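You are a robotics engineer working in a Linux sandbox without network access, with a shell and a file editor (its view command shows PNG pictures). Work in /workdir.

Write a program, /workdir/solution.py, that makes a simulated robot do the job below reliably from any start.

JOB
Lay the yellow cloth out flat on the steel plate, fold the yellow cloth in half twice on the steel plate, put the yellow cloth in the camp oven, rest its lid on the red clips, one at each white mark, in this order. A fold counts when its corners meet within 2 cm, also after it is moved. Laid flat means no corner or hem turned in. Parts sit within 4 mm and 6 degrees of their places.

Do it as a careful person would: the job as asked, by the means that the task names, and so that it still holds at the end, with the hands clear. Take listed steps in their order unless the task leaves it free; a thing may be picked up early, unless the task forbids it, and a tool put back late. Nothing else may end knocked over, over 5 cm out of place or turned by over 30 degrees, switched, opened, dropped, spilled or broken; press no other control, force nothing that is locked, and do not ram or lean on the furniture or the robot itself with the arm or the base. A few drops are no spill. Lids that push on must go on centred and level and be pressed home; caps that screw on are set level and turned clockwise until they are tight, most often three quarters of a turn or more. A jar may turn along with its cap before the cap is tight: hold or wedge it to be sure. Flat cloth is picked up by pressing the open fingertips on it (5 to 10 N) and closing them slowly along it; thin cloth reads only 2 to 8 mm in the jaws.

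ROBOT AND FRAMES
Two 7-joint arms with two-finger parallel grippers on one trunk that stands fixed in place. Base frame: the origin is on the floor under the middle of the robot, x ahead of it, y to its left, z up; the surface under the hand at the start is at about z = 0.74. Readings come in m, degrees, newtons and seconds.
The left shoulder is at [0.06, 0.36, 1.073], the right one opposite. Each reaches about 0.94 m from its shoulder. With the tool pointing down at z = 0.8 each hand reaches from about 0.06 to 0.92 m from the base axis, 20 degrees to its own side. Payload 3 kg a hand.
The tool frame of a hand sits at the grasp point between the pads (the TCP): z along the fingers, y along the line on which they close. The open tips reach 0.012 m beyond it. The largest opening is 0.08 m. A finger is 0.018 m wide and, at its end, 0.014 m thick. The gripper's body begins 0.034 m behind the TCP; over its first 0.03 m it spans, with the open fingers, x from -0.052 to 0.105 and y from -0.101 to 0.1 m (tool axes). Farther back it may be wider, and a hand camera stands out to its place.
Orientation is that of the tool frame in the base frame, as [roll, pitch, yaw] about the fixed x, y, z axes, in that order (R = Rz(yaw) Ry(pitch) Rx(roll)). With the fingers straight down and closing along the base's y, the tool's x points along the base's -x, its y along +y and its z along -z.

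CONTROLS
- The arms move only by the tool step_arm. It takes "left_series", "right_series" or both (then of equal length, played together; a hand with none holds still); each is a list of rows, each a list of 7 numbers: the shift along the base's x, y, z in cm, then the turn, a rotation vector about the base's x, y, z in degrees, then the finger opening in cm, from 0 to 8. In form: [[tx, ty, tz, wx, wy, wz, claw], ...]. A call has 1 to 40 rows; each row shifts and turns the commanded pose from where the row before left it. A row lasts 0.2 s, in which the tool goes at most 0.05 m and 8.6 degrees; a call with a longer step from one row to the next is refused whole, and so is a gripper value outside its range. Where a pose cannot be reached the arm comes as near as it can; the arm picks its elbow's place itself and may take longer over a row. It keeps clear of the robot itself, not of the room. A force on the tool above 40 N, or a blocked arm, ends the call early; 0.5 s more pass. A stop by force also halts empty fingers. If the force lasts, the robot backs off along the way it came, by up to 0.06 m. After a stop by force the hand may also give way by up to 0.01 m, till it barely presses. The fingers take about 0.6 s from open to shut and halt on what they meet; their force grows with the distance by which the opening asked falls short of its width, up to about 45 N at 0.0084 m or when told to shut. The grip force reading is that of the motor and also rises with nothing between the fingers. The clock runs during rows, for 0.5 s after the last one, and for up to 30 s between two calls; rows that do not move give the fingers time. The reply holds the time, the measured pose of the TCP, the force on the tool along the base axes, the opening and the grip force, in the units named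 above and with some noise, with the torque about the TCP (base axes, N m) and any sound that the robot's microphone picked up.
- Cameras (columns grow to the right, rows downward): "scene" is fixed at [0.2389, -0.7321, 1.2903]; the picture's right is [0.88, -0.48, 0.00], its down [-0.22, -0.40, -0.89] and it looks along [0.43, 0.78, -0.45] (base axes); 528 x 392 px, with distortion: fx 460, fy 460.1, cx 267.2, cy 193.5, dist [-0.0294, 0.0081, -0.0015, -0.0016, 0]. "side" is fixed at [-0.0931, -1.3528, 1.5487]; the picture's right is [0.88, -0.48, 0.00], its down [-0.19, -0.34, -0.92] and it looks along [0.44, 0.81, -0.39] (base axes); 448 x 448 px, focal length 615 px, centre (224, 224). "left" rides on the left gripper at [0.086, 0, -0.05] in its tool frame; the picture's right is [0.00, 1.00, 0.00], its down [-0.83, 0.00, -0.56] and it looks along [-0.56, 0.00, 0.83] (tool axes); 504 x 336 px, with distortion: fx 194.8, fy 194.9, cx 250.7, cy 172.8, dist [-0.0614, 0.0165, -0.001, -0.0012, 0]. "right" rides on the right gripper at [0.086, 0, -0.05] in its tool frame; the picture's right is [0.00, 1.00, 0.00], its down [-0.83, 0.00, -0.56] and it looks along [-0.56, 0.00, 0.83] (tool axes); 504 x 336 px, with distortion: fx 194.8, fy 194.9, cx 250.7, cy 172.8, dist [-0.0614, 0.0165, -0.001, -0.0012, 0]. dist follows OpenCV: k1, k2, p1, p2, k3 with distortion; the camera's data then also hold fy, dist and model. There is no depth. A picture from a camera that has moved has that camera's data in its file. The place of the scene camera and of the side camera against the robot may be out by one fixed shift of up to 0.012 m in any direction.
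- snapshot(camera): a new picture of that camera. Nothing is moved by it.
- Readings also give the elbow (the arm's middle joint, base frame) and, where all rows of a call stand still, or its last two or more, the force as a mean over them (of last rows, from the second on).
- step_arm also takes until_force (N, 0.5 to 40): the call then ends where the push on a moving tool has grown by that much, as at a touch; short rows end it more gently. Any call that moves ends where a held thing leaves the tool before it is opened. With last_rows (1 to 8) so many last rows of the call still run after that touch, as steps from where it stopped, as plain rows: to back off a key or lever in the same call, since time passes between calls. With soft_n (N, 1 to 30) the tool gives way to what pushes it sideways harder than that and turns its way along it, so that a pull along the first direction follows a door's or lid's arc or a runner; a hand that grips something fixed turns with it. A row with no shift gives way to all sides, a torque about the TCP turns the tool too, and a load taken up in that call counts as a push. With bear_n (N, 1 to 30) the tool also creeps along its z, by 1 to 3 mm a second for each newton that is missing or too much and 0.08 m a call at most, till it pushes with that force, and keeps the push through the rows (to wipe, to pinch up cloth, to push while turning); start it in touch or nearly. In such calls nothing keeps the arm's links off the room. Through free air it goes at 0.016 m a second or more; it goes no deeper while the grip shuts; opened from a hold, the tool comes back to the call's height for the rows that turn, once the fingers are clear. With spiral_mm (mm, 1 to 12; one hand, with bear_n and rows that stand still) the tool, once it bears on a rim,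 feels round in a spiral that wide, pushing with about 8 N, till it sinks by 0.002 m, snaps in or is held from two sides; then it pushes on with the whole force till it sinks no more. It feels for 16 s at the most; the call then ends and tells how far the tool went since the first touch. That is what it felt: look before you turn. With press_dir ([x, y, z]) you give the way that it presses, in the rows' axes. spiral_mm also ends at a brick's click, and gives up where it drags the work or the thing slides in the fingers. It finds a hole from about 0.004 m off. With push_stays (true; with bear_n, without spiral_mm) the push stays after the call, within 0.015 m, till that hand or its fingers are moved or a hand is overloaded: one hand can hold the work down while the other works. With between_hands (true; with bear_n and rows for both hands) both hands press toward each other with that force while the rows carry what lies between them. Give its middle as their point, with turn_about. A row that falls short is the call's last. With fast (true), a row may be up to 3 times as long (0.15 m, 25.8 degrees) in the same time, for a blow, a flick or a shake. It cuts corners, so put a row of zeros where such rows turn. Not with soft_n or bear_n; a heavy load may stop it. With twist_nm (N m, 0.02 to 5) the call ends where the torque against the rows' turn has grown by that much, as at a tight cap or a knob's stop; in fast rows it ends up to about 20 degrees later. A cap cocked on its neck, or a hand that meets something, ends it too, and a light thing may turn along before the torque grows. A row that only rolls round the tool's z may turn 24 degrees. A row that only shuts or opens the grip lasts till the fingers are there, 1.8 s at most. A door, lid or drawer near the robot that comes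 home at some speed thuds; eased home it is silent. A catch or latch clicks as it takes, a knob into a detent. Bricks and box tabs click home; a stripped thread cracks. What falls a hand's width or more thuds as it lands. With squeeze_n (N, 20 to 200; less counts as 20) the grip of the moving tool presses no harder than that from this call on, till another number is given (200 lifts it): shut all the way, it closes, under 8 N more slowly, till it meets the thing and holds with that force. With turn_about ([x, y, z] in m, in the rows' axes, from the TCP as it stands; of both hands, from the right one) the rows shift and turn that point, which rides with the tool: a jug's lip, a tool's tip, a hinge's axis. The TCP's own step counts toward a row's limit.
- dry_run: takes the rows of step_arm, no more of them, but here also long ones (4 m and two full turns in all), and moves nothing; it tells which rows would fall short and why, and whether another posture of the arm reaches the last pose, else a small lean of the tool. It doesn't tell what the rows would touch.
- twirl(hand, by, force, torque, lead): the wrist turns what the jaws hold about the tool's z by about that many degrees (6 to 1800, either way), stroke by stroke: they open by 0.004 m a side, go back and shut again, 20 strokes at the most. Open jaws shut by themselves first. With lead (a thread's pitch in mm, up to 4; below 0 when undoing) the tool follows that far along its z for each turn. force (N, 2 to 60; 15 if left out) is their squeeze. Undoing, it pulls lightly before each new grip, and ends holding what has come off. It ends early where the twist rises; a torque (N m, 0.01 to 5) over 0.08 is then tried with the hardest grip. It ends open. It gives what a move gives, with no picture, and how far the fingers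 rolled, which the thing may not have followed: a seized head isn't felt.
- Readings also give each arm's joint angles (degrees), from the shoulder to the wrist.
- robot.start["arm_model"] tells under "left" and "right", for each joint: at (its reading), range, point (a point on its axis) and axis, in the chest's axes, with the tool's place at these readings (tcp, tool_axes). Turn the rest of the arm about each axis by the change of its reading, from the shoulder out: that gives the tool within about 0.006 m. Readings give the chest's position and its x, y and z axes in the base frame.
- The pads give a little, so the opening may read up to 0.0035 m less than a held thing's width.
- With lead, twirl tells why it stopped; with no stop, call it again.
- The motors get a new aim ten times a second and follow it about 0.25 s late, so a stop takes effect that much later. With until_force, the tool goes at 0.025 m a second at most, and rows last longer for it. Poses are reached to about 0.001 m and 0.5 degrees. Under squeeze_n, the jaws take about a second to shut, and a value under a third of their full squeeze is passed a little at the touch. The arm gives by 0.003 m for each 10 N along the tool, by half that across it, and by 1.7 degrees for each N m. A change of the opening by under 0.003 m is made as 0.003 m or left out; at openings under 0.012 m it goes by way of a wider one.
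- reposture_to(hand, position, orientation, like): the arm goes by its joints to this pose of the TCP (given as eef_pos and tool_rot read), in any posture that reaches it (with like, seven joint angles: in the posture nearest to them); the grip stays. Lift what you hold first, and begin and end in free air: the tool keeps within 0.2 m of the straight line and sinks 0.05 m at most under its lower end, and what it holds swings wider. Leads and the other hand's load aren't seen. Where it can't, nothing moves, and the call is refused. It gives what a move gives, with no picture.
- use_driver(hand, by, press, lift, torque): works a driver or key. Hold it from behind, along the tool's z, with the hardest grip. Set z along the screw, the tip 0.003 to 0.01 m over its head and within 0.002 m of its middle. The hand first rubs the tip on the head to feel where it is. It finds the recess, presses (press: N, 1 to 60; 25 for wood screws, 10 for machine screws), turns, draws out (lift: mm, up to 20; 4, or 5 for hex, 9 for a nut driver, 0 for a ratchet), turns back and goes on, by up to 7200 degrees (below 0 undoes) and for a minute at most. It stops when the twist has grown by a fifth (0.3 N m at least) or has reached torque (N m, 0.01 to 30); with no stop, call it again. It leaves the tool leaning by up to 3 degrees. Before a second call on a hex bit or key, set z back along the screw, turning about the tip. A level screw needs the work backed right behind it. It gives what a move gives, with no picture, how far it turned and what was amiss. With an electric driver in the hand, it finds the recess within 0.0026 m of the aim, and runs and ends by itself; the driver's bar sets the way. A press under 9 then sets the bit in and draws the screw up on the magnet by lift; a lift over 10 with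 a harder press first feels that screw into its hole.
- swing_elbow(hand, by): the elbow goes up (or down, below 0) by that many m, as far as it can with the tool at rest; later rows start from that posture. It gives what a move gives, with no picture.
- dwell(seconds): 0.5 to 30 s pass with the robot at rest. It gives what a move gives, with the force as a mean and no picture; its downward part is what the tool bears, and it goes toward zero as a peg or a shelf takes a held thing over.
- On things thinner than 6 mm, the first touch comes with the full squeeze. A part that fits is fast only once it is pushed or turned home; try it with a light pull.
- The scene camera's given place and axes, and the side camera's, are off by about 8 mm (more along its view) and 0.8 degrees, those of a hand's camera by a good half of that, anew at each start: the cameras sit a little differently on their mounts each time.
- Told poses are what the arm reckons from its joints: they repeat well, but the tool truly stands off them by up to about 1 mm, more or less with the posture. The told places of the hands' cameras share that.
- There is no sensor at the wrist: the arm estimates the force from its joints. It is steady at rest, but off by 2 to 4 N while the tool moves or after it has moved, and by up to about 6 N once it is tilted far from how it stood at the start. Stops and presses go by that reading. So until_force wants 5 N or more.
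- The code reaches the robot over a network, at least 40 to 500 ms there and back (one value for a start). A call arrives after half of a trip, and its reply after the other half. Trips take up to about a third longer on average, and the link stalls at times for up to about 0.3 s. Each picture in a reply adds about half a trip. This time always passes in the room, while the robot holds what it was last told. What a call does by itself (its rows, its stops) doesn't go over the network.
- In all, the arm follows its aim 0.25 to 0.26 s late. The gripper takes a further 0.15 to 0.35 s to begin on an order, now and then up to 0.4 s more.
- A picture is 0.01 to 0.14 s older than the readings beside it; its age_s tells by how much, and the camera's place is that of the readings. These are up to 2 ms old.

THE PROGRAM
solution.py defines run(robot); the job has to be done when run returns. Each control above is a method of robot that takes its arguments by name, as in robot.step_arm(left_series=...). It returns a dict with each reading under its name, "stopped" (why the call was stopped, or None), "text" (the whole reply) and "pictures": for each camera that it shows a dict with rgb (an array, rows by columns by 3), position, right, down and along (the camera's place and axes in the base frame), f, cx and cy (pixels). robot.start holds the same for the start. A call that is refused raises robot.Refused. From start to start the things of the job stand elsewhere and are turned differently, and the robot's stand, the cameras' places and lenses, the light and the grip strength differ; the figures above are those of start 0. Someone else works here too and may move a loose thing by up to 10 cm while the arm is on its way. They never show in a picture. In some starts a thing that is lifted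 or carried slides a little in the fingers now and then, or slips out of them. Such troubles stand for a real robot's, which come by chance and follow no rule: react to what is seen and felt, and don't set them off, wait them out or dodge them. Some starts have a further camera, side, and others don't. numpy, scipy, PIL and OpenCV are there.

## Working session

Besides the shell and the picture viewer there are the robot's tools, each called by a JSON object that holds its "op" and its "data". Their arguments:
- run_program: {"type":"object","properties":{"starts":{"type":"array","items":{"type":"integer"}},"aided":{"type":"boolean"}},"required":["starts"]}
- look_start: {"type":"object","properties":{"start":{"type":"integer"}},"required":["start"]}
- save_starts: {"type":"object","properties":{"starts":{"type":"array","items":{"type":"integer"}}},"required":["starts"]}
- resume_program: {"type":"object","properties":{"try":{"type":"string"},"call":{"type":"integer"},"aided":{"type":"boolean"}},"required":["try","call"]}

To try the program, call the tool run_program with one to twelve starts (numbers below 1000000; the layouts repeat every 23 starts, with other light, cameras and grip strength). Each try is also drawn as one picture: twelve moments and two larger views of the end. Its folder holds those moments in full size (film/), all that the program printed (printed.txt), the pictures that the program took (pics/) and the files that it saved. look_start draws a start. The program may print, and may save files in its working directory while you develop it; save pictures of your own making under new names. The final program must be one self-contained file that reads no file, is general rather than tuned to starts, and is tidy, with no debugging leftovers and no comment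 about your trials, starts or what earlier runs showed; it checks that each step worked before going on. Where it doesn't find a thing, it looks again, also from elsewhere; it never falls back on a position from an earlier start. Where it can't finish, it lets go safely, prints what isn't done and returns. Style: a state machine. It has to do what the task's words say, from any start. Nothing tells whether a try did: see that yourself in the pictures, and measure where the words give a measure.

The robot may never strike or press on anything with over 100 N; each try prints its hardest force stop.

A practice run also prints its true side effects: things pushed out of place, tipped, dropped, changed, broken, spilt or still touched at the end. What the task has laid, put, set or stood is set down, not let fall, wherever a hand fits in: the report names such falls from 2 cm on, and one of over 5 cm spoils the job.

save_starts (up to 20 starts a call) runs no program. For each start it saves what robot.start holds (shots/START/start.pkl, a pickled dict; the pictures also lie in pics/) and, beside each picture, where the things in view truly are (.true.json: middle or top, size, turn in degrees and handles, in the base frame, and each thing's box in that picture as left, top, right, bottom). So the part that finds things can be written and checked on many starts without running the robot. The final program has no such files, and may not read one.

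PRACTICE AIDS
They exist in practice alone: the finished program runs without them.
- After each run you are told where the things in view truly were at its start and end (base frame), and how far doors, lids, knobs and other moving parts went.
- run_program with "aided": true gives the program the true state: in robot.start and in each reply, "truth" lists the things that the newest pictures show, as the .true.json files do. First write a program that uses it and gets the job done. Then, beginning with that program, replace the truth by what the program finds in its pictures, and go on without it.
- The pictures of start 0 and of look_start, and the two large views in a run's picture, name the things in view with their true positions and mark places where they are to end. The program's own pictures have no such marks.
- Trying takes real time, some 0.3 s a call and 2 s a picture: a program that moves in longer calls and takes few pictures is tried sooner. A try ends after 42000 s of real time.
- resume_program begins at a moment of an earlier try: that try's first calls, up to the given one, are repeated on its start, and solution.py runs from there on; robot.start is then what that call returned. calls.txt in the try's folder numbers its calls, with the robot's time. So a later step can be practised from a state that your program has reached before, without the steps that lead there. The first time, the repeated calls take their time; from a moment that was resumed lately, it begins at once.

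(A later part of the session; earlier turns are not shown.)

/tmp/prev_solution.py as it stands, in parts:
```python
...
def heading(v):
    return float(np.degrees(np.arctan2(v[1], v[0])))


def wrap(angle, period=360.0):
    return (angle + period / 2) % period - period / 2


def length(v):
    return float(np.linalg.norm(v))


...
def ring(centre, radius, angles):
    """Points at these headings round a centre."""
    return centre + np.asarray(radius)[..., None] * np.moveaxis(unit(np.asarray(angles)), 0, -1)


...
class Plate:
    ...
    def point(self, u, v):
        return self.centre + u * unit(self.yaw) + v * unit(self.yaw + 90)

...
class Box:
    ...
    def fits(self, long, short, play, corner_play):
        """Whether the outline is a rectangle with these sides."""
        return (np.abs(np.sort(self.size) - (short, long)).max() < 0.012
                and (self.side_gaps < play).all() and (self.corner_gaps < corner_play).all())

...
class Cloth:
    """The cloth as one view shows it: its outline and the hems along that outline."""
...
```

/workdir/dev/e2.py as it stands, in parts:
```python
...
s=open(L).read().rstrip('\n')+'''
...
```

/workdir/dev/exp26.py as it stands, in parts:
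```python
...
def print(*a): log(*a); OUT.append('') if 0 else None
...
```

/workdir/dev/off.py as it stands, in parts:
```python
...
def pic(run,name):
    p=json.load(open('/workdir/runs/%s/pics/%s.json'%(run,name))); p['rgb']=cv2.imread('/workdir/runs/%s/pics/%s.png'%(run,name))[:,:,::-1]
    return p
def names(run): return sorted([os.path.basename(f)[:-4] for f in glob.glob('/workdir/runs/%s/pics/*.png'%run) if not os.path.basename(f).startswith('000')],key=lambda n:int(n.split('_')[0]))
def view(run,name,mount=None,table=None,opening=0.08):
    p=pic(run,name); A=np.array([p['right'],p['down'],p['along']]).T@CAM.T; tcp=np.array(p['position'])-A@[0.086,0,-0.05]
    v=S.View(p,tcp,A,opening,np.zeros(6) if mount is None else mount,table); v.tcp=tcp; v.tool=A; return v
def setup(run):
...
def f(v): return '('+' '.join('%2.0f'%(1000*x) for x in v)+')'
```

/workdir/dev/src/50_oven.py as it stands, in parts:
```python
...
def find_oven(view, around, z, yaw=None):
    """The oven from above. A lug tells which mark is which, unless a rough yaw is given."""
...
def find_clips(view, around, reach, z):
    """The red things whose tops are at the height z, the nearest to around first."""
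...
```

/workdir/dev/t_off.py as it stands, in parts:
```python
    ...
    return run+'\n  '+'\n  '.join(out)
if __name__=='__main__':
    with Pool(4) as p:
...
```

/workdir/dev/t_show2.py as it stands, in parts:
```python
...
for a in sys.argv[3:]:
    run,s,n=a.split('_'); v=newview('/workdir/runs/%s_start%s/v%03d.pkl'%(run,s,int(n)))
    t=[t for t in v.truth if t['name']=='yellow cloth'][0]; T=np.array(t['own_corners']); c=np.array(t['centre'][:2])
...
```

{"op": "run_program", "data": {"starts": [412,413,414,415,416,417,418,419,420,421,422,423], "aided": false}}

```text
start 412: the program ran to its end; ended at 1551 s after 873 calls; force stops 0; side effects: none; picture: runs/178_start412/film.png
truly, at the start (base frame, m): yellow cloth middle [0.676, 0.537, 0.759], its own corners [[0.672, 0.545, 0.741], [0.682, 0.451, 0.746], [0.697, 0.455, 0.763], [0.602, 0.611, 0.741]], 29% lying open; steel plate top [0.765, 0.085, 0.74], turned -90.0 degrees; oven top [0.805, -0.227, 0.766], turned -91.0 degrees; camp oven middle [0.805, -0.227, 0.786], turned -91.0 degrees; rim clip middle [0.615, -0.127, 0.76], turned -93.0 degrees; rim clip middle [0.612, -0.181, 0.76], turned -93.0 degrees; rim clip middle [0.609, -0.235, 0.76], turned -93.0 degrees; rim clip middle [0.607, -0.289, 0.76], turned -93.0 degrees; rim clip middle [0.604, -0.343, 0.76], turned -93.0 degrees; camp oven lid middle [0.949, 0.467, 0.766], turned -82.0 degrees; clip board middle [0.609, -0.235, 0.752], turned -93.0 degrees
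truly, at the end (base frame, m): yellow cloth middle [0.8, -0.233, 0.77], its own corners [[0.881, -0.28, 0.771], [0.879, -0.276, 0.77], [0.885, -0.272, 0.767], [0.881, -0.275, 0.774]], 27% lying open; steel plate top [0.765, 0.085, 0.74], turned -90.0 degrees; camp oven middle [0.794, -0.236, 0.786], turned -102.0 degrees; rim clip middle [0.667, -0.25, 0.827], turned -85.0 degrees; rim clip middle [0.743, -0.119, 0.827], turned -157.0 degrees; rim clip middle [0.766, -0.361, 0.827], turned 167.0 degrees; rim clip middle [0.89, -0.153, 0.827], turned -48.0 degrees; rim clip middle [0.904, -0.301, 0.827], turned -121.0 degrees; camp oven lid middle [0.794, -0.236, 0.855], turned -103.0 degrees; clip board middle [0.609, -0.235, 0.752], turned -93.0 degrees
spread: a hand lost its hold
hang: too little of the cloth is in the fingers
The job is done.

start 413: the program ran to its end; ended at 844 s after 529 calls; force stops 0; side effects: none; picture: runs/178_start413/film.png
truly, at the start (base frame, m): yellow cloth middle [0.676, 0.537, 0.759], its own corners [[0.672, 0.545, 0.741], [0.682, 0.451, 0.746], [0.697, 0.455, 0.763], [0.602, 0.611, 0.741]], 29% lying open; steel plate top [0.765, 0.085, 0.74], turned -90.0 degrees; oven top [0.825, -0.282, 0.766], turned -104.0 degrees; camp oven middle [0.825, -0.282, 0.786], turned -104.0 degrees; rim clip middle [0.597, -0.129, 0.76], turned -90.0 degrees; rim clip middle [0.597, -0.183, 0.76], turned -90.0 degrees; rim clip middle [0.597, -0.237, 0.76], turned -90.0 degrees; rim clip middle [0.597, -0.291, 0.76], turned -90.0 degrees; rim clip middle [0.597, -0.345, 0.76], turned -90.0 degrees; camp oven lid middle [0.906, 0.435, 0.766], turned -86.0 degrees; clip board middle [0.597, -0.237, 0.752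], turned -90.0 degrees
truly, at the end (base frame, m): yellow cloth middle [0.806, -0.282, 0.77], its own corners [[0.772, -0.368, 0.771], [0.78, -0.369, 0.77], [0.776, -0.369, 0.768], [0.771, -0.368, 0.767]], 26% lying open; steel plate top [0.765, 0.085, 0.74], turned -90.0 degrees; camp oven middle [0.812, -0.278, 0.786], turned -102.0 degrees; rim clip middle [0.685, -0.292, 0.827], turned -84.0 degrees; rim clip middle [0.787, -0.402, 0.827], turned 168.0 degrees; camp oven lid middle [0.812, -0.277, 0.855], turned -102.0 degrees; clip board middle [0.597, -0.237, 0.752], turned -90.0 degrees
The job is done.

start 414: the program ran to its end; ended at 803 s after 528 calls; force stops 0; side effects: none; picture: runs/178_start414/film.png
truly, at the start (base frame, m): yellow cloth middle [0.676, 0.537, 0.759], its own corners [[0.672, 0.545, 0.741], [0.682, 0.451, 0.746], [0.697, 0.455, 0.763], [0.602, 0.611, 0.741]], 29% lying open; steel plate top [0.765, 0.085, 0.74], turned -90.0 degrees; oven top [0.825, -0.208, 0.766], turned -99.0 degrees; camp oven middle [0.825, -0.208, 0.786], turned -99.0 degrees; rim clip middle [0.591, -0.112, 0.76], turned -87.0 degrees; rim clip middle [0.594, -0.166, 0.76], turned -87.0 degrees; rim clip middle [0.597, -0.22, 0.76], turned -87.0 degrees; rim clip middle [0.6, -0.274, 0.76], turned -87.0 degrees; rim clip middle [0.603, -0.328, 0.76], turned -87.0 degrees; camp oven lid middle [0.945, 0.444, 0.766], turned -88.0 degrees; clip board middle [0.597, -0.22, 0.752], turned -87.0 degrees
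truly, at the end (base frame, m): yellow cloth middle [0.797, -0.211, 0.77], its own corners [[0.761, -0.297, 0.771], [0.767, -0.297, 0.769], [0.768, -0.298, 0.768], [0.763, -0.296, 0.767]], 27% lying open; steel plate top [0.765, 0.085, 0.74], turned -90.0 degrees; camp oven middle [0.802, -0.209, 0.786], turned -99.0 degrees; rim clip middle [0.675, -0.228, 0.827], turned -82.0 degrees; rim clip middle [0.745, -0.095, 0.827], turned -154.0 degrees; rim clip middle [0.783, -0.335, 0.827], turned 177.0 degrees; rim clip middle [0.892, -0.118, 0.827], turned -45.0 degrees; rim clip middle [0.915, -0.268, 0.827], turned -117.0 degrees; camp oven lid middle [0.802, -0.209, 0.855], turned -99.0 degrees; clip board middle [0.597, -0.22, 0.752], turned -87.0 degrees
The job is done.

start 415: the program ran to its end; ended at 790 s after 497 calls; force stops 0; side effects: none; picture: runs/178_start415/film.png
truly, at the start (base frame, m): yellow cloth middle [0.676, 0.537, 0.759], its own corners [[0.672, 0.545, 0.741], [0.682, 0.451, 0.746], [0.697, 0.455, 0.763], [0.602, 0.611, 0.741]], 29% lying open; steel plate top [0.765, 0.085, 0.74], turned -90.0 degrees; oven top [0.84, -0.272, 0.766], turned -82.0 degrees; camp oven middle [0.84, -0.272, 0.786], turned -82.0 degrees; rim clip middle [0.617, -0.126, 0.76], turned -93.0 degrees; rim clip middle [0.614, -0.18, 0.76], turned -93.0 degrees; rim clip middle [0.611, -0.234, 0.76], turned -93.0 degrees; rim clip middle [0.608, -0.288, 0.76], turned -93.0 degrees; rim clip middle [0.605, -0.342, 0.76], turned -93.0 degrees; camp oven lid middle [0.941, 0.435, 0.766], turned -87.0 degrees; clip board middle [0.611, -0.234, 0.752], turned -93.0 degrees
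truly, at the end (base frame, m): yellow cloth middle [0.797, -0.278, 0.77], its own corners [[0.757, -0.363, 0.773], [0.76, -0.364, 0.77], [0.761, -0.362, 0.768], [0.76, -0.36, 0.767]], 27% lying open; steel plate top [0.765, 0.085, 0.74], turned -90.0 degrees; camp oven middle [0.804, -0.277, 0.786], turned -101.0 degrees; rim clip middle [0.678, -0.291, 0.827], turned -84.0 degrees; rim clip middle [0.752, -0.16, 0.827], turned -155.0 degrees; rim clip middle [0.78, -0.402, 0.827], turned 168.0 degrees; rim clip middle [0.899, -0.19, 0.827], turned -48.0 degrees; rim clip middle [0.916, -0.338, 0.827], turned -120.0 degrees; camp oven lid middle [0.803, -0.277, 0.855], turned -101.0 degrees; clip board middle [0.611, -0.234, 0.752], turned -93.0 degrees
The job is done.

start 416: the program ran to its end; ended at 865 s after 528 calls; force stops 0; side effects: none; picture: runs/178_start416/film.png
truly, at the start (base frame, m): yellow cloth middle [0.676, 0.537, 0.759], its own corners [[0.672, 0.545, 0.741], [0.682, 0.451, 0.746], [0.697, 0.455, 0.763], [0.602, 0.611, 0.741]], 29% lying open; steel plate top [0.765, 0.085, 0.74], turned -90.0 degrees; oven top [0.83, -0.288, 0.766], turned -94.0 degrees; camp oven middle [0.83, -0.288, 0.786], turned -94.0 degrees; rim clip middle [0.625, -0.12, 0.76], turned -92.0 degrees; rim clip middle [0.623, -0.173, 0.76], turned -92.0 degrees; rim clip middle [0.621, -0.227, 0.76], turned -92.0 degrees; rim clip middle [0.618, -0.281, 0.76], turned -92.0 degrees; rim clip middle [0.616, -0.335, 0.76], turned -92.0 degrees; camp oven lid middle [0.946, 0.441, 0.766], turned -89.0 degrees; clip board middle [0.621, -0.227, 0.752], turned -92.0 degrees
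truly, at the end (base frame, m): yellow cloth middle [0.804, -0.288, 0.77], its own corners [[0.763, -0.372, 0.771], [0.769, -0.37, 0.769], [0.764, -0.37, 0.768], [0.762, -0.369, 0.767]], 26% lying open; steel plate top [0.765, 0.085, 0.74], turned -90.0 degrees; camp oven middle [0.812, -0.289, 0.786], turned -105.0 degrees; rim clip middle [0.685, -0.295, 0.827], turned -87.0 degrees; rim clip middle [0.766, -0.17, 0.827], turned -158.0 degrees; rim clip middle [0.779, -0.412, 0.827], turned 165.0 degrees; rim clip middle [0.911, -0.208, 0.827], turned -51.0 degrees; rim clip middle [0.919, -0.359, 0.827], turned -123.0 degrees; camp oven lid middle [0.812, -0.29, 0.855], turned -105.0 degrees; clip board middle [0.621, -0.227, 0.752], turned -92.0 degrees
The job is done.

start 417: the program ran to its end; ended at 3139 s after 1574 calls; force stops 0; side effects: none; picture: runs/178_start417/film.png
truly, at the start (base frame, m): yellow cloth middle [0.676, 0.537, 0.759], its own corners [[0.671, 0.546, 0.741], [0.682, 0.451, 0.746], [0.697, 0.456, 0.763], [0.602, 0.611, 0.741]], 29% lying open; steel plate top [0.765, 0.085, 0.74], turned -90.0 degrees; oven top [0.815, -0.189, 0.766], turned -96.0 degrees; camp oven middle [0.815, -0.189, 0.786], turned -96.0 degrees; rim clip middle [0.605, -0.122, 0.76], turned -89.0 degrees; rim clip middle [0.606, -0.176, 0.76], turned -89.0 degrees; rim clip middle [0.607, -0.23, 0.76], turned -89.0 degrees; rim clip middle [0.608, -0.284, 0.76], turned -89.0 degrees; rim clip middle [0.609, -0.338, 0.76], turned -89.0 degrees; camp oven lid middle [0.929, 0.452, 0.766], turned -105.0 degrees; clip board middle [0.607, -0.23, 0.752], turned -89.0 degrees
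truly, at the end (base frame, m): yellow cloth middle [0.807, -0.219, 0.771], its own corners [[0.782, -0.31, 0.775], [0.783, -0.306, 0.772], [0.778, -0.307, 0.767], [0.773, -0.303, 0.775]], 27% lying open; steel plate top [0.765, 0.085, 0.74], turned -90.0 degrees; camp oven middle [0.812, -0.212, 0.786], turned -99.0 degrees; rim clip middle [0.686, -0.233, 0.827], turned -81.0 degrees; rim clip middle [0.754, -0.098, 0.827], turned -153.0 degrees; rim clip middle [0.792, -0.338, 0.827], turned 171.0 degrees; rim clip middle [0.903, -0.123, 0.827], turned -44.0 degrees; rim clip middle [0.926, -0.271, 0.827], turned -116.0 degrees; camp oven lid middle [0.813, -0.212, 0.855], turned -99.0 degrees; clip board middle [0.607, -0.23, 0.752], turned -89.0 degrees
spread: a hand lost its hold
hang: the cloth is not in the fingers
The job is done.

start 418: the program ran to its end; ended at 992 s after 534 calls; force stops 0; side effects: none; picture: runs/178_start418/film.png
truly, at the start (base frame, m): yellow cloth middle [0.676, 0.537, 0.759], its own corners [[0.671, 0.546, 0.741], [0.682, 0.451, 0.746], [0.697, 0.456, 0.763], [0.602, 0.611, 0.741]], 29% lying open; steel plate top [0.765, 0.085, 0.74], turned -90.0 degrees; oven top [0.817, -0.262, 0.766], turned -92.0 degrees; camp oven middle [0.817, -0.262, 0.786], turned -92.0 degrees; rim clip middle [0.608, -0.129, 0.76], turned -91.0 degrees; rim clip middle [0.607, -0.183, 0.76], turned -91.0 degrees; rim clip middle [0.606, -0.237, 0.76], turned -91.0 degrees; rim clip middle [0.605, -0.291, 0.76], turned -91.0 degrees; rim clip middle [0.605, -0.345, 0.76], turned -91.0 degrees; camp oven lid middle [0.921, 0.429, 0.766], turned -89.0 degrees; clip board middle [0.606, -0.237, 0.752], turned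 -91.0 degrees
truly, at the end (base frame, m): yellow cloth middle [0.792, -0.27, 0.77], its own corners [[0.755, -0.356, 0.771], [0.759, -0.355, 0.769], [0.757, -0.354, 0.769], [0.753, -0.353, 0.768]], 26% lying open; steel plate top [0.765, 0.085, 0.74], turned -90.0 degrees; camp oven middle [0.799, -0.268, 0.786], turned -103.0 degrees; rim clip middle [0.672, -0.278, 0.827], turned -84.0 degrees; rim clip middle [0.749, -0.151, 0.827], turned -156.0 degrees; rim clip middle [0.771, -0.393, 0.827], turned 168.0 degrees; rim clip middle [0.895, -0.184, 0.827], turned -49.0 degrees; rim clip middle [0.908, -0.335, 0.827], turned -121.0 degrees; camp oven lid middle [0.799, -0.268, 0.855], turned -102.0 degrees; clip board middle [0.606, -0.237, 0.752], turned -91.0 degrees
The job is done.

start 419: the program ran to its end; ended at 1015 s after 617 calls; force stops 0; side effects: none; picture: runs/178_start419/film.png
truly, at the start (base frame, m): yellow cloth middle [0.676, 0.537, 0.759], its own corners [[0.671, 0.546, 0.741], [0.682, 0.451, 0.746], [0.697, 0.456, 0.763], [0.602, 0.611, 0.741]], 29% lying open; steel plate top [0.765, 0.085, 0.74], turned -90.0 degrees; oven top [0.831, -0.255, 0.766], turned -93.0 degrees; camp oven middle [0.831, -0.255, 0.786], turned -93.0 degrees; rim clip middle [0.596, -0.112, 0.76], turned -91.0 degrees; rim clip middle [0.595, -0.166, 0.76], turned -91.0 degrees; rim clip middle [0.593, -0.22, 0.76], turned -91.0 degrees; rim clip middle [0.592, -0.274, 0.76], turned -91.0 degrees; rim clip middle [0.591, -0.328, 0.76], turned -91.0 degrees; camp oven lid middle [0.936, 0.444, 0.766], turned -82.0 degrees; clip board middle [0.593, -0.22, 0.752], turned -91.0 degrees
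truly, at the end (base frame, m): yellow cloth middle [0.808, -0.168, 0.77], its own corners [[0.776, -0.255, 0.771], [0.781, -0.255, 0.77], [0.778, -0.256, 0.768], [0.775, -0.254, 0.767]], 27% lying open; steel plate top [0.765, 0.085, 0.74], turned -90.0 degrees; oven top [0.813, -0.168, 0.766], turned -96.0 degrees; camp oven middle [0.813, -0.168, 0.786], turned -96.0 degrees; rim clip middle [0.688, -0.195, 0.827], turned -78.0 degrees; rim clip middle [0.749, -0.057, 0.827], turned -150.0 degrees; rim clip middle [0.8, -0.295, 0.827], turned 174.0 degrees; rim clip middle [0.899, -0.073, 0.827], turned -43.0 degrees; rim clip middle [0.93, -0.219, 0.827], turned -114.0 degrees; camp oven lid middle [0.814, -0.168, 0.855], turned -96.0 degrees; clip board middle [0.593, -0.22, 0.752], turned -91.0 degrees
draw_oven: the wall of the oven is not in the fingers
rest_lid: the lid does not come down on its seat
The job is done.

start 420: the program ran to its end; ended at 871 s after 550 calls; force stops 0; side effects: none; picture: runs/178_start420/film.png
truly, at the start (base frame, m): yellow cloth middle [0.676, 0.537, 0.759], its own corners [[0.671, 0.546, 0.741], [0.682, 0.451, 0.746], [0.697, 0.456, 0.763], [0.602, 0.611, 0.741]], 29% lying open; steel plate top [0.765, 0.085, 0.74], turned -90.0 degrees; oven top [0.829, -0.26, 0.766], turned -94.0 degrees; camp oven middle [0.829, -0.26, 0.786], turned -94.0 degrees; rim clip middle [0.601, -0.121, 0.76], turned -90.0 degrees; rim clip middle [0.601, -0.175, 0.76], turned -90.0 degrees; rim clip middle [0.602, -0.229, 0.76], turned -90.0 degrees; rim clip middle [0.602, -0.283, 0.76], turned -90.0 degrees; rim clip middle [0.602, -0.337, 0.76], turned -90.0 degrees; camp oven lid middle [0.935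, 0.426, 0.766], turned -94.0 degrees; clip board middle [0.602, -0.229, 0.752], turned -90.0 degrees
truly, at the end (base frame, m): yellow cloth middle [0.807, -0.269, 0.77], its own corners [[0.77, -0.355, 0.771], [0.775, -0.354, 0.77], [0.773, -0.353, 0.769], [0.768, -0.352, 0.767]], 27% lying open; steel plate top [0.765, 0.085, 0.74], turned -90.0 degrees; camp oven middle [0.813, -0.268, 0.786], turned -105.0 degrees; rim clip middle [0.685, -0.274, 0.827], turned -87.0 degrees; rim clip middle [0.78, -0.391, 0.827], turned 166.0 degrees; camp oven lid middle [0.813, -0.268, 0.855], turned -105.0 degrees; clip board middle [0.602, -0.229, 0.752], turned -90.0 degrees
fetch_lid: a hand lost its hold
The job is done.

start 421: the program ran to its end; ended at 2230 s after 1360 calls; force stops 0; side effects: none; picture: runs/178_start421/film.png
truly, at the start (base frame, m): yellow cloth middle [0.676, 0.537, 0.759], its own corners [[0.672, 0.545, 0.741], [0.682, 0.451, 0.746], [0.697, 0.455, 0.763], [0.602, 0.611, 0.741]], 29% lying open; steel plate top [0.765, 0.085, 0.74], turned -90.0 degrees; oven top [0.83, -0.256, 0.766], turned -88.0 degrees; camp oven middle [0.83, -0.256, 0.786], turned -88.0 degrees; rim clip middle [0.595, -0.131, 0.76], turned -89.0 degrees; rim clip middle [0.596, -0.185, 0.76], turned -89.0 degrees; rim clip middle [0.597, -0.239, 0.76], turned -89.0 degrees; rim clip middle [0.598, -0.293, 0.76], turned -89.0 degrees; rim clip middle [0.6, -0.347, 0.76], turned -89.0 degrees; camp oven lid middle [0.923, 0.426, 0.766], turned -86.0 degrees; clip board middle [0.597, -0.239, 0.752], turned -89.0 degrees
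truly, at the end (base frame, m): yellow cloth middle [0.801, -0.259, 0.771], its own corners [[0.764, -0.342, 0.774], [0.767, -0.343, 0.771], [0.763, -0.341, 0.767], [0.759, -0.34, 0.772]], 26% lying open; steel plate top [0.765, 0.085, 0.74], turned -90.0 degrees; oven top [0.806, -0.259, 0.766], turned -102.0 degrees; camp oven middle [0.806, -0.259, 0.786], turned -102.0 degrees; rim clip middle [0.679, -0.274, 0.827], turned -83.0 degrees; rim clip middle [0.753, -0.143, 0.827], turned -156.0 degrees; rim clip middle [0.78, -0.384, 0.827], turned 168.0 degrees; camp oven lid middle [0.806, -0.259, 0.855], turned -102.0 degrees; clip board middle [0.597, -0.239, 0.752], turned -89.0 degrees
spread: a hand lost its hold
hang: the cloth is not in the fingers
unfold: the cloth is not in the fingers
rest_lid: the handle of the lid is not in the fingers
rest_lid: the lid does not come down on its seat
The job is done.

start 422: the program ran to its end; ended at 1032 s after 653 calls; force stops 0; side effects: none; picture: runs/178_start422/film.png
truly, at the start (base frame, m): yellow cloth middle [0.676, 0.537, 0.759], its own corners [[0.672, 0.545, 0.741], [0.682, 0.451, 0.746], [0.697, 0.455, 0.763], [0.602, 0.611, 0.741]], 29% lying open; steel plate top [0.765, 0.085, 0.74], turned -90.0 degrees; oven top [0.834, -0.254, 0.766], turned -85.0 degrees; camp oven middle [0.834, -0.254, 0.786], turned -85.0 degrees; rim clip middle [0.625, -0.132, 0.76], turned -99.0 degrees; rim clip middle [0.617, -0.186, 0.76], turned -99.0 degrees; rim clip middle [0.608, -0.239, 0.76], turned -99.0 degrees; rim clip middle [0.6, -0.292, 0.76], turned -99.0 degrees; rim clip middle [0.591, -0.346, 0.76], turned -99.0 degrees; camp oven lid middle [0.902, 0.465, 0.766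], turned -94.0 degrees; clip board middle [0.608, -0.239, 0.752], turned -99.0 degrees
truly, at the end (base frame, m): yellow cloth middle [0.797, -0.265, 0.77], its own corners [[0.757, -0.347, 0.768], [0.76, -0.349, 0.77], [0.756, -0.349, 0.771], [0.755, -0.346, 0.767]], 26% lying open; steel plate top [0.765, 0.085, 0.74], turned -90.0 degrees; oven top [0.803, -0.261, 0.766], turned -103.0 degrees; camp oven middle [0.803, -0.261, 0.786], turned -103.0 degrees; rim clip middle [0.676, -0.274, 0.827], turned -85.0 degrees; rim clip middle [0.752, -0.144, 0.827], turned -157.0 degrees; rim clip middle [0.775, -0.386, 0.827], turned 167.0 degrees; rim clip middle [0.899, -0.177, 0.827], turned -48.0 degrees; rim clip middle [0.913, -0.327, 0.827], turned -122.0 degrees; camp oven lid middle [0.803, -0.261, 0.855], turned -103.0 degrees; clip board middle [0.608, -0.239, 0.752], turned -99.0 degrees
The job is done.

start 423: the program ran to its end; ended at 885 s after 582 calls; force stops 0; side effects: none; picture: runs/178_start423/film.png
truly, at the start (base frame, m): yellow cloth middle [0.676, 0.537, 0.759], its own corners [[0.672, 0.545, 0.741], [0.682, 0.451, 0.746], [0.697, 0.455, 0.763], [0.602, 0.611, 0.741]], 29% lying open; steel plate top [0.765, 0.085, 0.74], turned -90.0 degrees; oven top [0.806, -0.208, 0.766], turned -90.0 degrees; camp oven middle [0.806, -0.208, 0.786], turned -90.0 degrees; rim clip middle [0.608, -0.117, 0.76], turned -93.0 degrees; rim clip middle [0.605, -0.171, 0.76], turned -93.0 degrees; rim clip middle [0.602, -0.225, 0.76], turned -93.0 degrees; rim clip middle [0.599, -0.279, 0.76], turned -93.0 degrees; rim clip middle [0.596, -0.333, 0.76], turned -93.0 degrees; camp oven lid middle [0.945, 0.444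, 0.766], turned -86.0 degrees; clip board middle [0.602, -0.225, 0.752], turned -93.0 degrees
truly, at the end (base frame, m): yellow cloth middle [0.799, -0.211, 0.771], its own corners [[0.879, -0.252, 0.77], [0.877, -0.255, 0.771], [0.882, -0.253, 0.774], [0.884, -0.249, 0.767]], 26% lying open; steel plate top [0.765, 0.085, 0.74], turned -90.0 degrees; oven top [0.793, -0.215, 0.766], turned -100.0 degrees; camp oven middle [0.793, -0.215, 0.786], turned -100.0 degrees; rim clip middle [0.667, -0.233, 0.827], turned -82.0 degrees; rim clip middle [0.737, -0.102, 0.827], turned -153.0 degrees; rim clip middle [0.77, -0.34, 0.827], turned 169.0 degrees; rim clip middle [0.885, -0.126, 0.827], turned -46.0 degrees; rim clip middle [0.905, -0.276, 0.827], turned -118.0 degrees; camp oven lid middle [0.793, -0.215, 0.855], turned -100.0 degrees; clip board middle [0.602, -0.224, 0.752], turned -93.0 degrees
The job is done.
```

```bash
cd /workdir/dev; cat > t_end.py <<'EOF'
import numpy as np
D={412:([[881,-280,771],[879,-276,770],[885,-272,767],[881,-275,774]],(794,-236,-102),[(667,-250,-85),(743,-119,-157),(766,-361,167),(890,-153,-48),(904,-301,-121)],(794,-236,-103)),
413:([[772,-368,771],[780,-369,770],[776,-369,768],[771,-368,767]],(812,-278,-102),[(685,-292,-84),(787,-402,168)],(812,-277,-102)),
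414:([[761,-297,771],[767,-297,769],[768,-298,768],[763,-296,767]],(802,-209,-99),[(675,-228,-82),(745,-95,-154),(783,-335,177),(892,-118,-45),(915,-268,-117)],(802,-209,-99)),
415:([[757,-363,773],[760,-364,770],[761,-362,768],[760,-360,767]],(804,-277,-101),[(678,-291,-84),(752,-160,-155),(780,-402,168),(899,-190,-48),(916,-338,-120)],(803,-277,-101)),
416:([[763,-372,771],[769,-370,769],[764,-370,768],[762,-369,767]],(812,-289,-105),[(685,-295,-87),(766,-170,-158),(779,-412,165),(911,-208,-51),(919,-359,-123)],(812,-290,-105)),
417:([[782,-310,775],[783,-306,772],[778,-307,767],[773,-303,775]],(812,-212,-99),[(686,-233,-81),(754,-98,-153),(792,-338,171),(903,-123,-44),(926,-271,-116)],(813,-212,-99)),
418:([[755,-356,771],[759,-355,769],[757,-354,769],[753,-353,768]],(799,-268,-103),[(672,-278,-84),(749,-151,-156),(771,-393,168),(895,-184,-49),(908,-335,-121)],(799,-268,-102)),
419:([[776,-255,771],[781,-255,770],[778,-256,768],[775,-254,767]],(813,-168,-96),[(688,-195,-78),(749,-57,-150),(800,-295,174),(899,-73,-43),(930,-219,-114)],(814,-168,-96)),
420:([[770,-355,771],[775,-354,770],[773,-353,769],[768,-352,767]],(813,-268,-105),[(685,-274,-87),(780,-391,166)],(813,-268,-105)),
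421:([[764,-342,774],[767,-343,771],[763,-341,767],[759,-340,772]],(806,-259,-102),[(679,-274,-83),(753,-143,-156),(780,-384,168)],(806,-259,-102)),
422:([[757,-347,768],[760,-349,770],[756,-349,771],[755,-346,767]],(803,-261,-103),[(676,-274,-85),(752,-144,-157),(775,-386,167),(899,-177,-48),(913,-327,-122)],(803,-261,-103)),
423:([[879,-252,770],[877,-255,771],[882,-253,774],[884,-249,767]],(793,-215,-100),[(667,-233,-82),(737,-102,-153),(770,-340,169),(885,-126,-46),(905,-276,-118)],(793,-215,-100))}
w=lambda a,p:(a+p/2)%p-p/2
for k,(T,o,C,l) in D.items():
    T=np.array(T,float); out=[]
    for x,y,a in C:
        h=np.degrees(np.arctan2(y-o[1],x-o[0])); m=h-w(h-o[2],72); out.append('%.1f/%+.0f'%(np.hypot(x-o[0]-128*np.cos(np.radians(m)),y-o[1]-128*np.sin(np.radians(m))),w(a-90-m,180)))
    print(k,'corners %.0f mm'%np.linalg.norm(T[:,None]-T[None],axis=2).max(),'clips mm/deg',*out,'lid %.1f/%d'%(np.hypot(l[0]-o[0],l[1]-o[1]),l[2]-o[2]))
EOF
python3 t_end.py; python3 t_off.py 2>/dev/null; ls ../runs/178_start414/film ../runs/178_start414/pics | tr '\n' ' ' | cut -c1-1800; sed -n '/def see_clip/,/def take_lid/p' src/75_fitter.py
```

```text
412 corners 10 mm clips mm/deg 0.7/-1 1.1/-1 1.4/-1 2.8/+0 1.3/-1 lid 0.0/-1
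413 corners 10 mm clips mm/deg 0.7/+0 2.0/+0 lid 1.0/0
414 corners 8 mm clips mm/deg 1.2/-1 1.1/-1 1.1/+6 0.7/+0 1.4/+0 lid 0.0/0
415 corners 7 mm clips mm/deg 1.9/-1 2.3/+0 0.8/-1 1.4/-1 1.1/-1 lid 1.0/0
416 corners 7 mm clips mm/deg 1.1/+0 0.5/+1 0.7/+0 0.7/+0 0.5/+0 lid 1.0/0
417 corners 11 mm clips mm/deg 1.1/+0 0.1/+0 0.4/+0 1.6/+1 0.9/+1 lid 1.0/0
418 corners 6 mm clips mm/deg 1.3/+1 0.8/+1 0.8/+1 0.6/+0 1.3/+0 lid 0.0/1
419 corners 7 mm clips mm/deg 0.4/+0 0.1/+0 0.5/+0 0.4/-1 1.1/+0 lid 1.0/0
420 corners 8 mm clips mm/deg 0.7/+0 0.7/+1 lid 0.0/0
421 corners 9 mm clips mm/deg 1.6/+1 1.3/+0 0.6/+0 lid 0.0/0
422 corners 7 mm clips mm/deg 1.9/+0 1.3/+0 0.8/+0 0.6/+1 0.3/-1 lid 0.0/0
423 corners 10 mm clips mm/deg 0.8/+0 2.0/+1 1.3/-1 0.1/+0 1.4/+0 lid 0.0/0
../runs/178_start414/film: 00_0s.png 01_44s.png 02_71s.png 03_112s.png 04_141s.png 05_198s.png 06_246s.png 07_344s.png 08_428s.png 09_592s.png 10_693s.png 11_803s.png  ../runs/178_start414/pics: 000_left.json 000_left.png 000_right.json 000_right.png 000_scene.json 000_scene.png 000_side.json 000_side.png 003_right.json 003_right.png 006_right.json 006_right.png 008_right.json 008_right.png 011_right.json 011_right.png 015_left.json 015_left.png 017_left.json 017_left.png 020_left.json 020_left.png 022_left.json 022_left.png 033_right.json 033_right.png 036_right.json 036_right.png 043_left.json 043_left.png 069_left.json 069_left.png 096_left.json 096_left.png 127_left.json 127_left.png 134_left.json 134_left.png 152_left.json 152_left.png 154_left.json 154_left.png 156_left.json 156_left.png 181_left.json 181_left.png 188_left.json 188_left.png 205_left.json 205_left.png 221_left.json 221_left.png 235_left.json 235_left.png 236_right.json 236_right.png 248_left.json 248_left.png 257_right.json 257_right.png 274_right.json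 274_right.png 281_left.json 281_left.png 297_left.json 297_left.png 300_right.json 300_right.png 321_right.json 321_right.png 323_right.json 323_right.png 331_right.json 331_right.png 333_right.json 333_right.png 343_right.json 343_right.png 352_right.json 352_right.png 360_right.json 360_right.png 367_right.json 367_right.png 369_right.json 369_right.png 378_right.json 378_right.png 386_right.json 386_right.png 393_right.json 393_right.png 400_right.json 400_right.png 403_right.json 403_right.png 412_right.json 412_right.png 418_right.json 418_right.png 425_right.json 425_right.png 433_right.json 433_right.png 435_right.json 435_right.png 444_right.json 444_right.png 450_right.json 450_right.png 458_right.json 458_right.png 465_right.json 465_right.
    def see_clip(self, place, top, toward):
        """A clip from straight above, followed a little way if it is not quite at this place."""
        for _ in range(3):
            view = self.look_down('right', place, top + CLOSE_UP, toward, 3.2)
            seen = [clip for clip in find_clips(view, place, 0.035, top) if clip.size[0] > CLIP[0] - 0.003]
            if not seen:
                break
            if length(seen[0].place - place) < 0.008:
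                return seen[0]
            place = seen[0].place
        raise Slipped('the clip is not where it should be')

    def take_clip(self, clip, seat, toward):
        """Lift a clip by its ends off what it sits on; returns how far ahead of and above the intended grip it is held."""
        arms = self.arms
        LOGCLIP(self, clip)
        toward += wrap(clip.yaw + 90 - toward, 180)
        arms.move({'right': self.clip_grip(clip.place, toward, seat + 0.03)})
        arms.arrive({'right': self.clip_grip(clip.place, toward, seat + 0.009)}, within=0.0006, step=0.02)
        if arms.move({'right': Pose(arms.tcp('right') - 0.0078 * UP)}, step=0.003, until_force=12):
            raise Trouble('the fingers met the clip too soon')
        arms.work(('right',), [0, 0, 0])
        self.check_clip()
        grip = arms.tcp('right') - self.clip_grip(clip.place, toward, seat).place
        arms.move({'right': Pose(arms.tcp('right') + 0.022 * UP)}, step=0.006)
        self.check_clip()
        return grip[:2] @ unit(toward), grip[2]

    def check_clip(self):
        if abs(self.arms.width('right') - CLIP[0] + 0.001) > 0.003:
            raise Slipped('the clip is not in the fingers')

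    def facing(self, oven, mark):
        """The heading, inward or outward, that the right hand leans to at a mark."""
        reach = heading(ring(oven.centre, RIM, mark) - SHOULDER['right']) - 25
        return reach + wrap(mark - reach, 180)

    def see_mark(self, oven, mark):
        """Carry the held clip to a mark; returns the middle of the rim there."""
        arms, seat = self.arms, self.z + RIM_TOP
        pose = self.viewpoint('right', ring(oven.centre, RIM - 0.014, mark), seat + CLIP_BACK + CLOSE_UP, self.facing(oven, mark))
        arms.carry('right', pose)
        place = spot_mark(arms.look('right'), ring(oven.centre, RIM - WALL / 2, mark), mark, seat)
        LOGMARK(self, place, mark)
        return place

    def set_clip(self, place, seat, toward, grip):
        """Lower the held clip onto the rim, feeling for its slot, and let go once it is borne."""
        arms = self.arms
        for offset in (0, 0.8, -0.8, 1.6, -1.6, 2.4, -2.4, 3.2, -3.2):
            self.check_clip()
            aim = self.clip_grip(place + (grip[0] + offset / 1000) * unit(toward), toward, seat + grip[1])
            arms.arrive({'right': Pose(aim.place + 0.022 * UP, aim.axes)}, within=0.0005, step=0.02)
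            borne = arms.move({'right': Pose(arms.tcp('right') - 0.031 * UP)}, step=0.003, until_force=8)
            short = arms.tcp('right')[2] - aim.place[2]
            if borne and abs(short) < 0.006:
                break
            arms.move({'right': Pose(at(arms.tcp('right'), aim.place[2] + 0.024))}, step=0.01)
            if short < 0:
                raise Trouble('there is no rim under the clip')
        else:
            raise Trouble('the clip does not go over the rim')
        OUT.append('%.0f' % (offset * 10))
        arms.work(('right',), [3.2, 3.2])
        arms.move({'right': Pose(arms.tcp('right') + 0.03 * UP)}, step=0.012)

    def draw_lid(self, lid, goal):
        """Hook the left fingertips behind the lid's raised edge and draw it along the table."""
        arms, way = self.arms, unit(heading(goal - lid.centre))
        lean = np.interp(length(lid.centre - SHOULDER['left']), (0.9, 0.95), (30, 40))
        axes = tool(heading(lid.centre - SHOULDER['left']) + 180, -lean)

        def tips(xy, height):
            return {'left': Pose(at(xy, self.z + height) - TIP * axes[:, 2], axes, 0)}

        hook, low = lid.centre + (LID - 0.029) * way, LID_TOP + 0.008
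        arms.travel(tips(hook + 0.03 * way, 0.1))
        arms.arrive(tips(hook, 0.04))
        if arms.move(tips(hook, low), step=0.004, until_force=10):
            raise Trouble('the fingers met the lid too soon')
        arms.move(tips(goal + (LID - 0.015) * way, low), step=0.008)
        arms.move(tips(goal + (LID - 0.025) * way, 0.03), tips(goal + (LID - 0.025) * way, 0.1), step=0.02)

    def lid_grip(self, hand, lid, height=0.0, opening=None):
        yaw = -90 * SIDE[hand] + wrap(lid.yaw + 90 * SIDE[hand], 180)
        return {hand: Pose(at(lid.centre, lid.z + HANDLE - 0.004 + height), tool(yaw), opening)}

    def take_lid(self, hand, lid):
```

View /workdir/runs/178_start414/film.png

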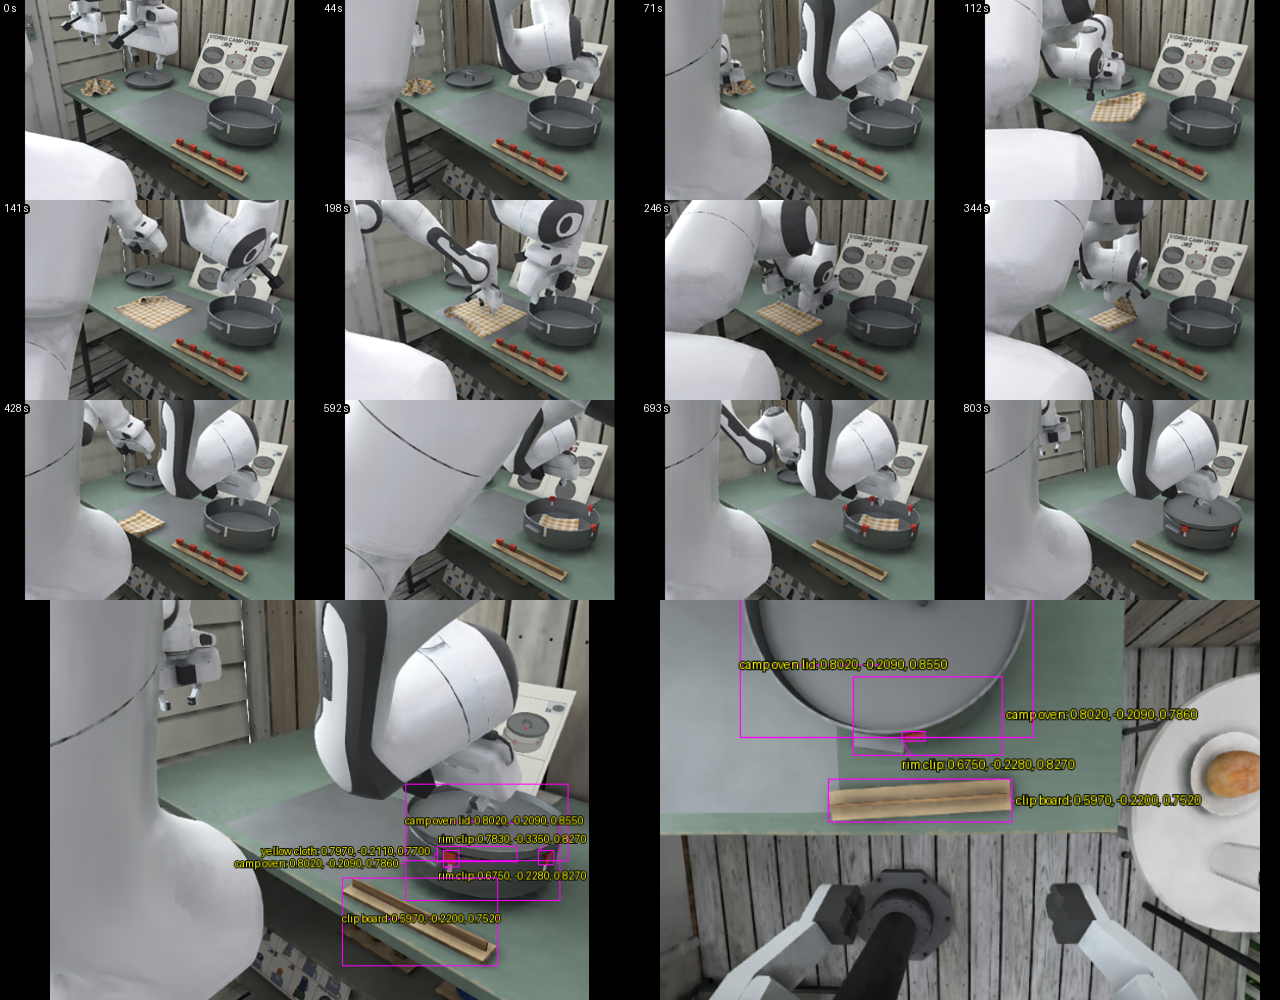

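```bash
cd /workdir/dev; cat > t_ver.py <<'EOF'
from off import *
from multiprocessing import Pool
def one(run):
    m,pl,tab=setup(run); N=names(run)[8:]; flat=strip=stack=oven=None; ov=None; txt=[]; best=None
    for n in N:
        h=n.split('_')[1]
        try:
            v=view(run,n,m[h],tab[h],0.08 if h=='left' else 0.032)
            if h=='left' and v.place[2]>0.93 and abs(v.place[1]-0.125)<0.03:
                c=S.Cloth(v,pl.point(-0.02,0.04),0.28,pl); b=c.box()
                if b.fits(S.CLOTH,S.CLOTH,0.0125,0.025): flat=(n,b); strip=stack=None
                elif flat and b.fits(S.CLOTH,S.CLOTH/2,0.01,0.01) and not strip: strip=(n,b)
                elif strip and b.fits(S.CLOTH/2+.004,S.CLOTH/2+.004,0.01,0.01) and not stack: stack=(n,b)
            elif h=='right' and stack and v.place[2]>1.0:
                o=S.find_oven(v,v.place[:2]+[0.02,0] if ov is None else ov.centre,pl.z,-100)
                ov=o; cl=S.find_clips(v,o.centre,S.RIM+0.03,pl.z+S.RIM_TOP+S.CLIP_BACK); cl=[c for c in cl if abs(S.length(c.place-o.centre)-S.RIM)<0.01]
                if len(cl)==5: oven=n; best=' '.join('%.1f/%+.0f'%(1000*min(S.length(c.place-p) for p in S.ring(o.centre,S.RIM,o.marks)),S.wrap(c.yaw-90-S.heading(c.place-o.centre),180)) for c in cl)
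        except Exception as e: pass
    return run,flat[0],f(flat[1].size)+f(flat[1].side_gaps)+f(flat[1].corner_gaps),strip and strip[0],stack and stack[0],oven,best
if __name__=='__main__':
    with Pool(2) as p: R=p.map(one,['%s_start%s'%(sys.argv[1],k) for k in sys.argv[2:]])
    T=[]
    for r in R:
        print(*r)
        for n,box in ((r[1],(112,10,392,290)),(r[3],(112,10,392,290)),(r[4],(112,10,392,290)),(r[5],(112,20,392,300))):
            t=np.zeros((200,200,3),np.uint8) if n is None else cv2.resize(cv2.imread('/workdir/runs/%s/pics/%s.png'%(r[0],n))[box[1]:box[3],box[0]:box[2]],(200,200),interpolation=cv2.INTER_AREA)
            cv2.putText(t,r[0][-3:],(3,14),0,0.5,(0,0,255),2); T.append(t)
    cv2.imwrite('/tmp/ver.png',np.vstack([np.hstack(T[i:i+8]) for i in range(0,len(T),8)]))
EOF
python3 t_ver.py 178 $(seq 412 423); sed -n '/^def find_clips/,/^def /p' src/50_oven.py; sed -n '/def clip_grip/,/def see_clip/p' src/75_fitter.py
```

```text
178_start412 534_left (274 277)( 5  3  3  3)( 0  1  2  3) 561_left 625_left 911_right 5.6/+1 5.8/-89 4.9/-89 4.9/+4 3.2/+89
178_start413 173_left (273 275)( 2  3  2  3)( 0  0  0  0) 202_left 269_left 554_right 6.6/+88 5.9/+0 5.5/+89 5.4/+0 5.3/-88
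178_start414 152_left (273 274)( 3  4  3  2)( 0  0  1  0) 181_left 248_left 553_right 6.2/-82 7.6/+86 5.7/+90 5.4/+1 4.3/-4
178_start415 140_left (271 273)( 2  5  2  3)( 0  2  0  0) 170_left 231_left 521_right 7.3/+89 6.9/+0 6.7/+89 6.5/+89 6.3/-2
178_start416 167_left (271 274)( 3  4  4  3)( 0  4  0  1) 197_left 263_left 554_right 7.0/+90 6.3/-88 6.0/-2 5.7/+89 5.6/-1
178_start417 1206_left (277 277)( 5  3  5  4)( 0  0  2  0) 1233_left 1288_left 1629_right 5.5/+77 5.1/-89 4.2/-0 4.2/-89 3.5/+2
178_start418 171_left (272 275)( 3  3  3  2)( 0  0  0  0) 200_left 267_left 562_right 6.0/-89 6.1/-90 5.7/-1 5.3/+90 5.3/-1
178_start419 199_left (272 274)( 2  7  3  2)( 0  6  0  0) 227_left 294_left 648_right 5.9/-89 6.8/+84 5.5/-1 4.9/+0 4.8/+87
178_start420 172_left (272 274)( 2  3  2  2)( 0  0  0  0) 201_left 268_left 575_right 6.1/-89 5.6/+90 5.5/+0 5.0/-0 4.7/-3
178_start421 922_left (273 273)( 5  3  3  2)( 3  2  0  0) 949_left 1005_left 1404_right 5.9/+90 5.0/-2 4.7/-90 4.6/-7 4.5/+1
178_start422 287_left (275 276)( 3  4  3  4)( 0  3  1  1) 315_left 379_left 681_right 5.4/+87 5.1/+3 5.1/+0 5.0/+89 4.5/-89
178_start423 188_left (276 277)( 4  3  2  2)( 0  2  0  0) 217_left 283_left 607_right 5.4/+3 5.0/+2 4.8/-89 4.6/-89 5.2/+86
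def find_clips(view, around, reach, z):
    """The red things whose tops are at the height z, the nearest to around first."""
    plan = Plan(view, around, reach, z, 0.00025 if reach < 0.05 else 0.001)
    labels, count = ndimage.label(red(plan))
    clips = []
    for k in range(count):
        points = plan.xy[labels == k + 1]
        if 0.3 < len(points) * plan.step ** 2 / CLIP.prod() < 4:
            middle, along = fit_line(points)
            size = np.sqrt(12) * np.std((points - middle) @ np.array([along, [-along[1], along[0]]]).T, axis=0)
            yaw = heading(along) if size[0] > 1.25 * size[1] else cv2.minAreaRect(np.float32(1000 * points))[2]
            clips.append(Clip(middle, yaw, size))
    return sorted(clips, key=lambda clip: length(clip.place - around))


def find_rail_clips(view, around, z):
    def clip_grip(self, xy, toward, z):
        """The pose whose fingertips stand on a rail or rim of height z, at the two ends of a clip at xy."""
        axes = leaning(toward)
        return Pose(at(xy - 0.0025 * unit(toward), z) - TIP * axes[:, 2], axes)

    def see_clip(self, place, top, toward):
```

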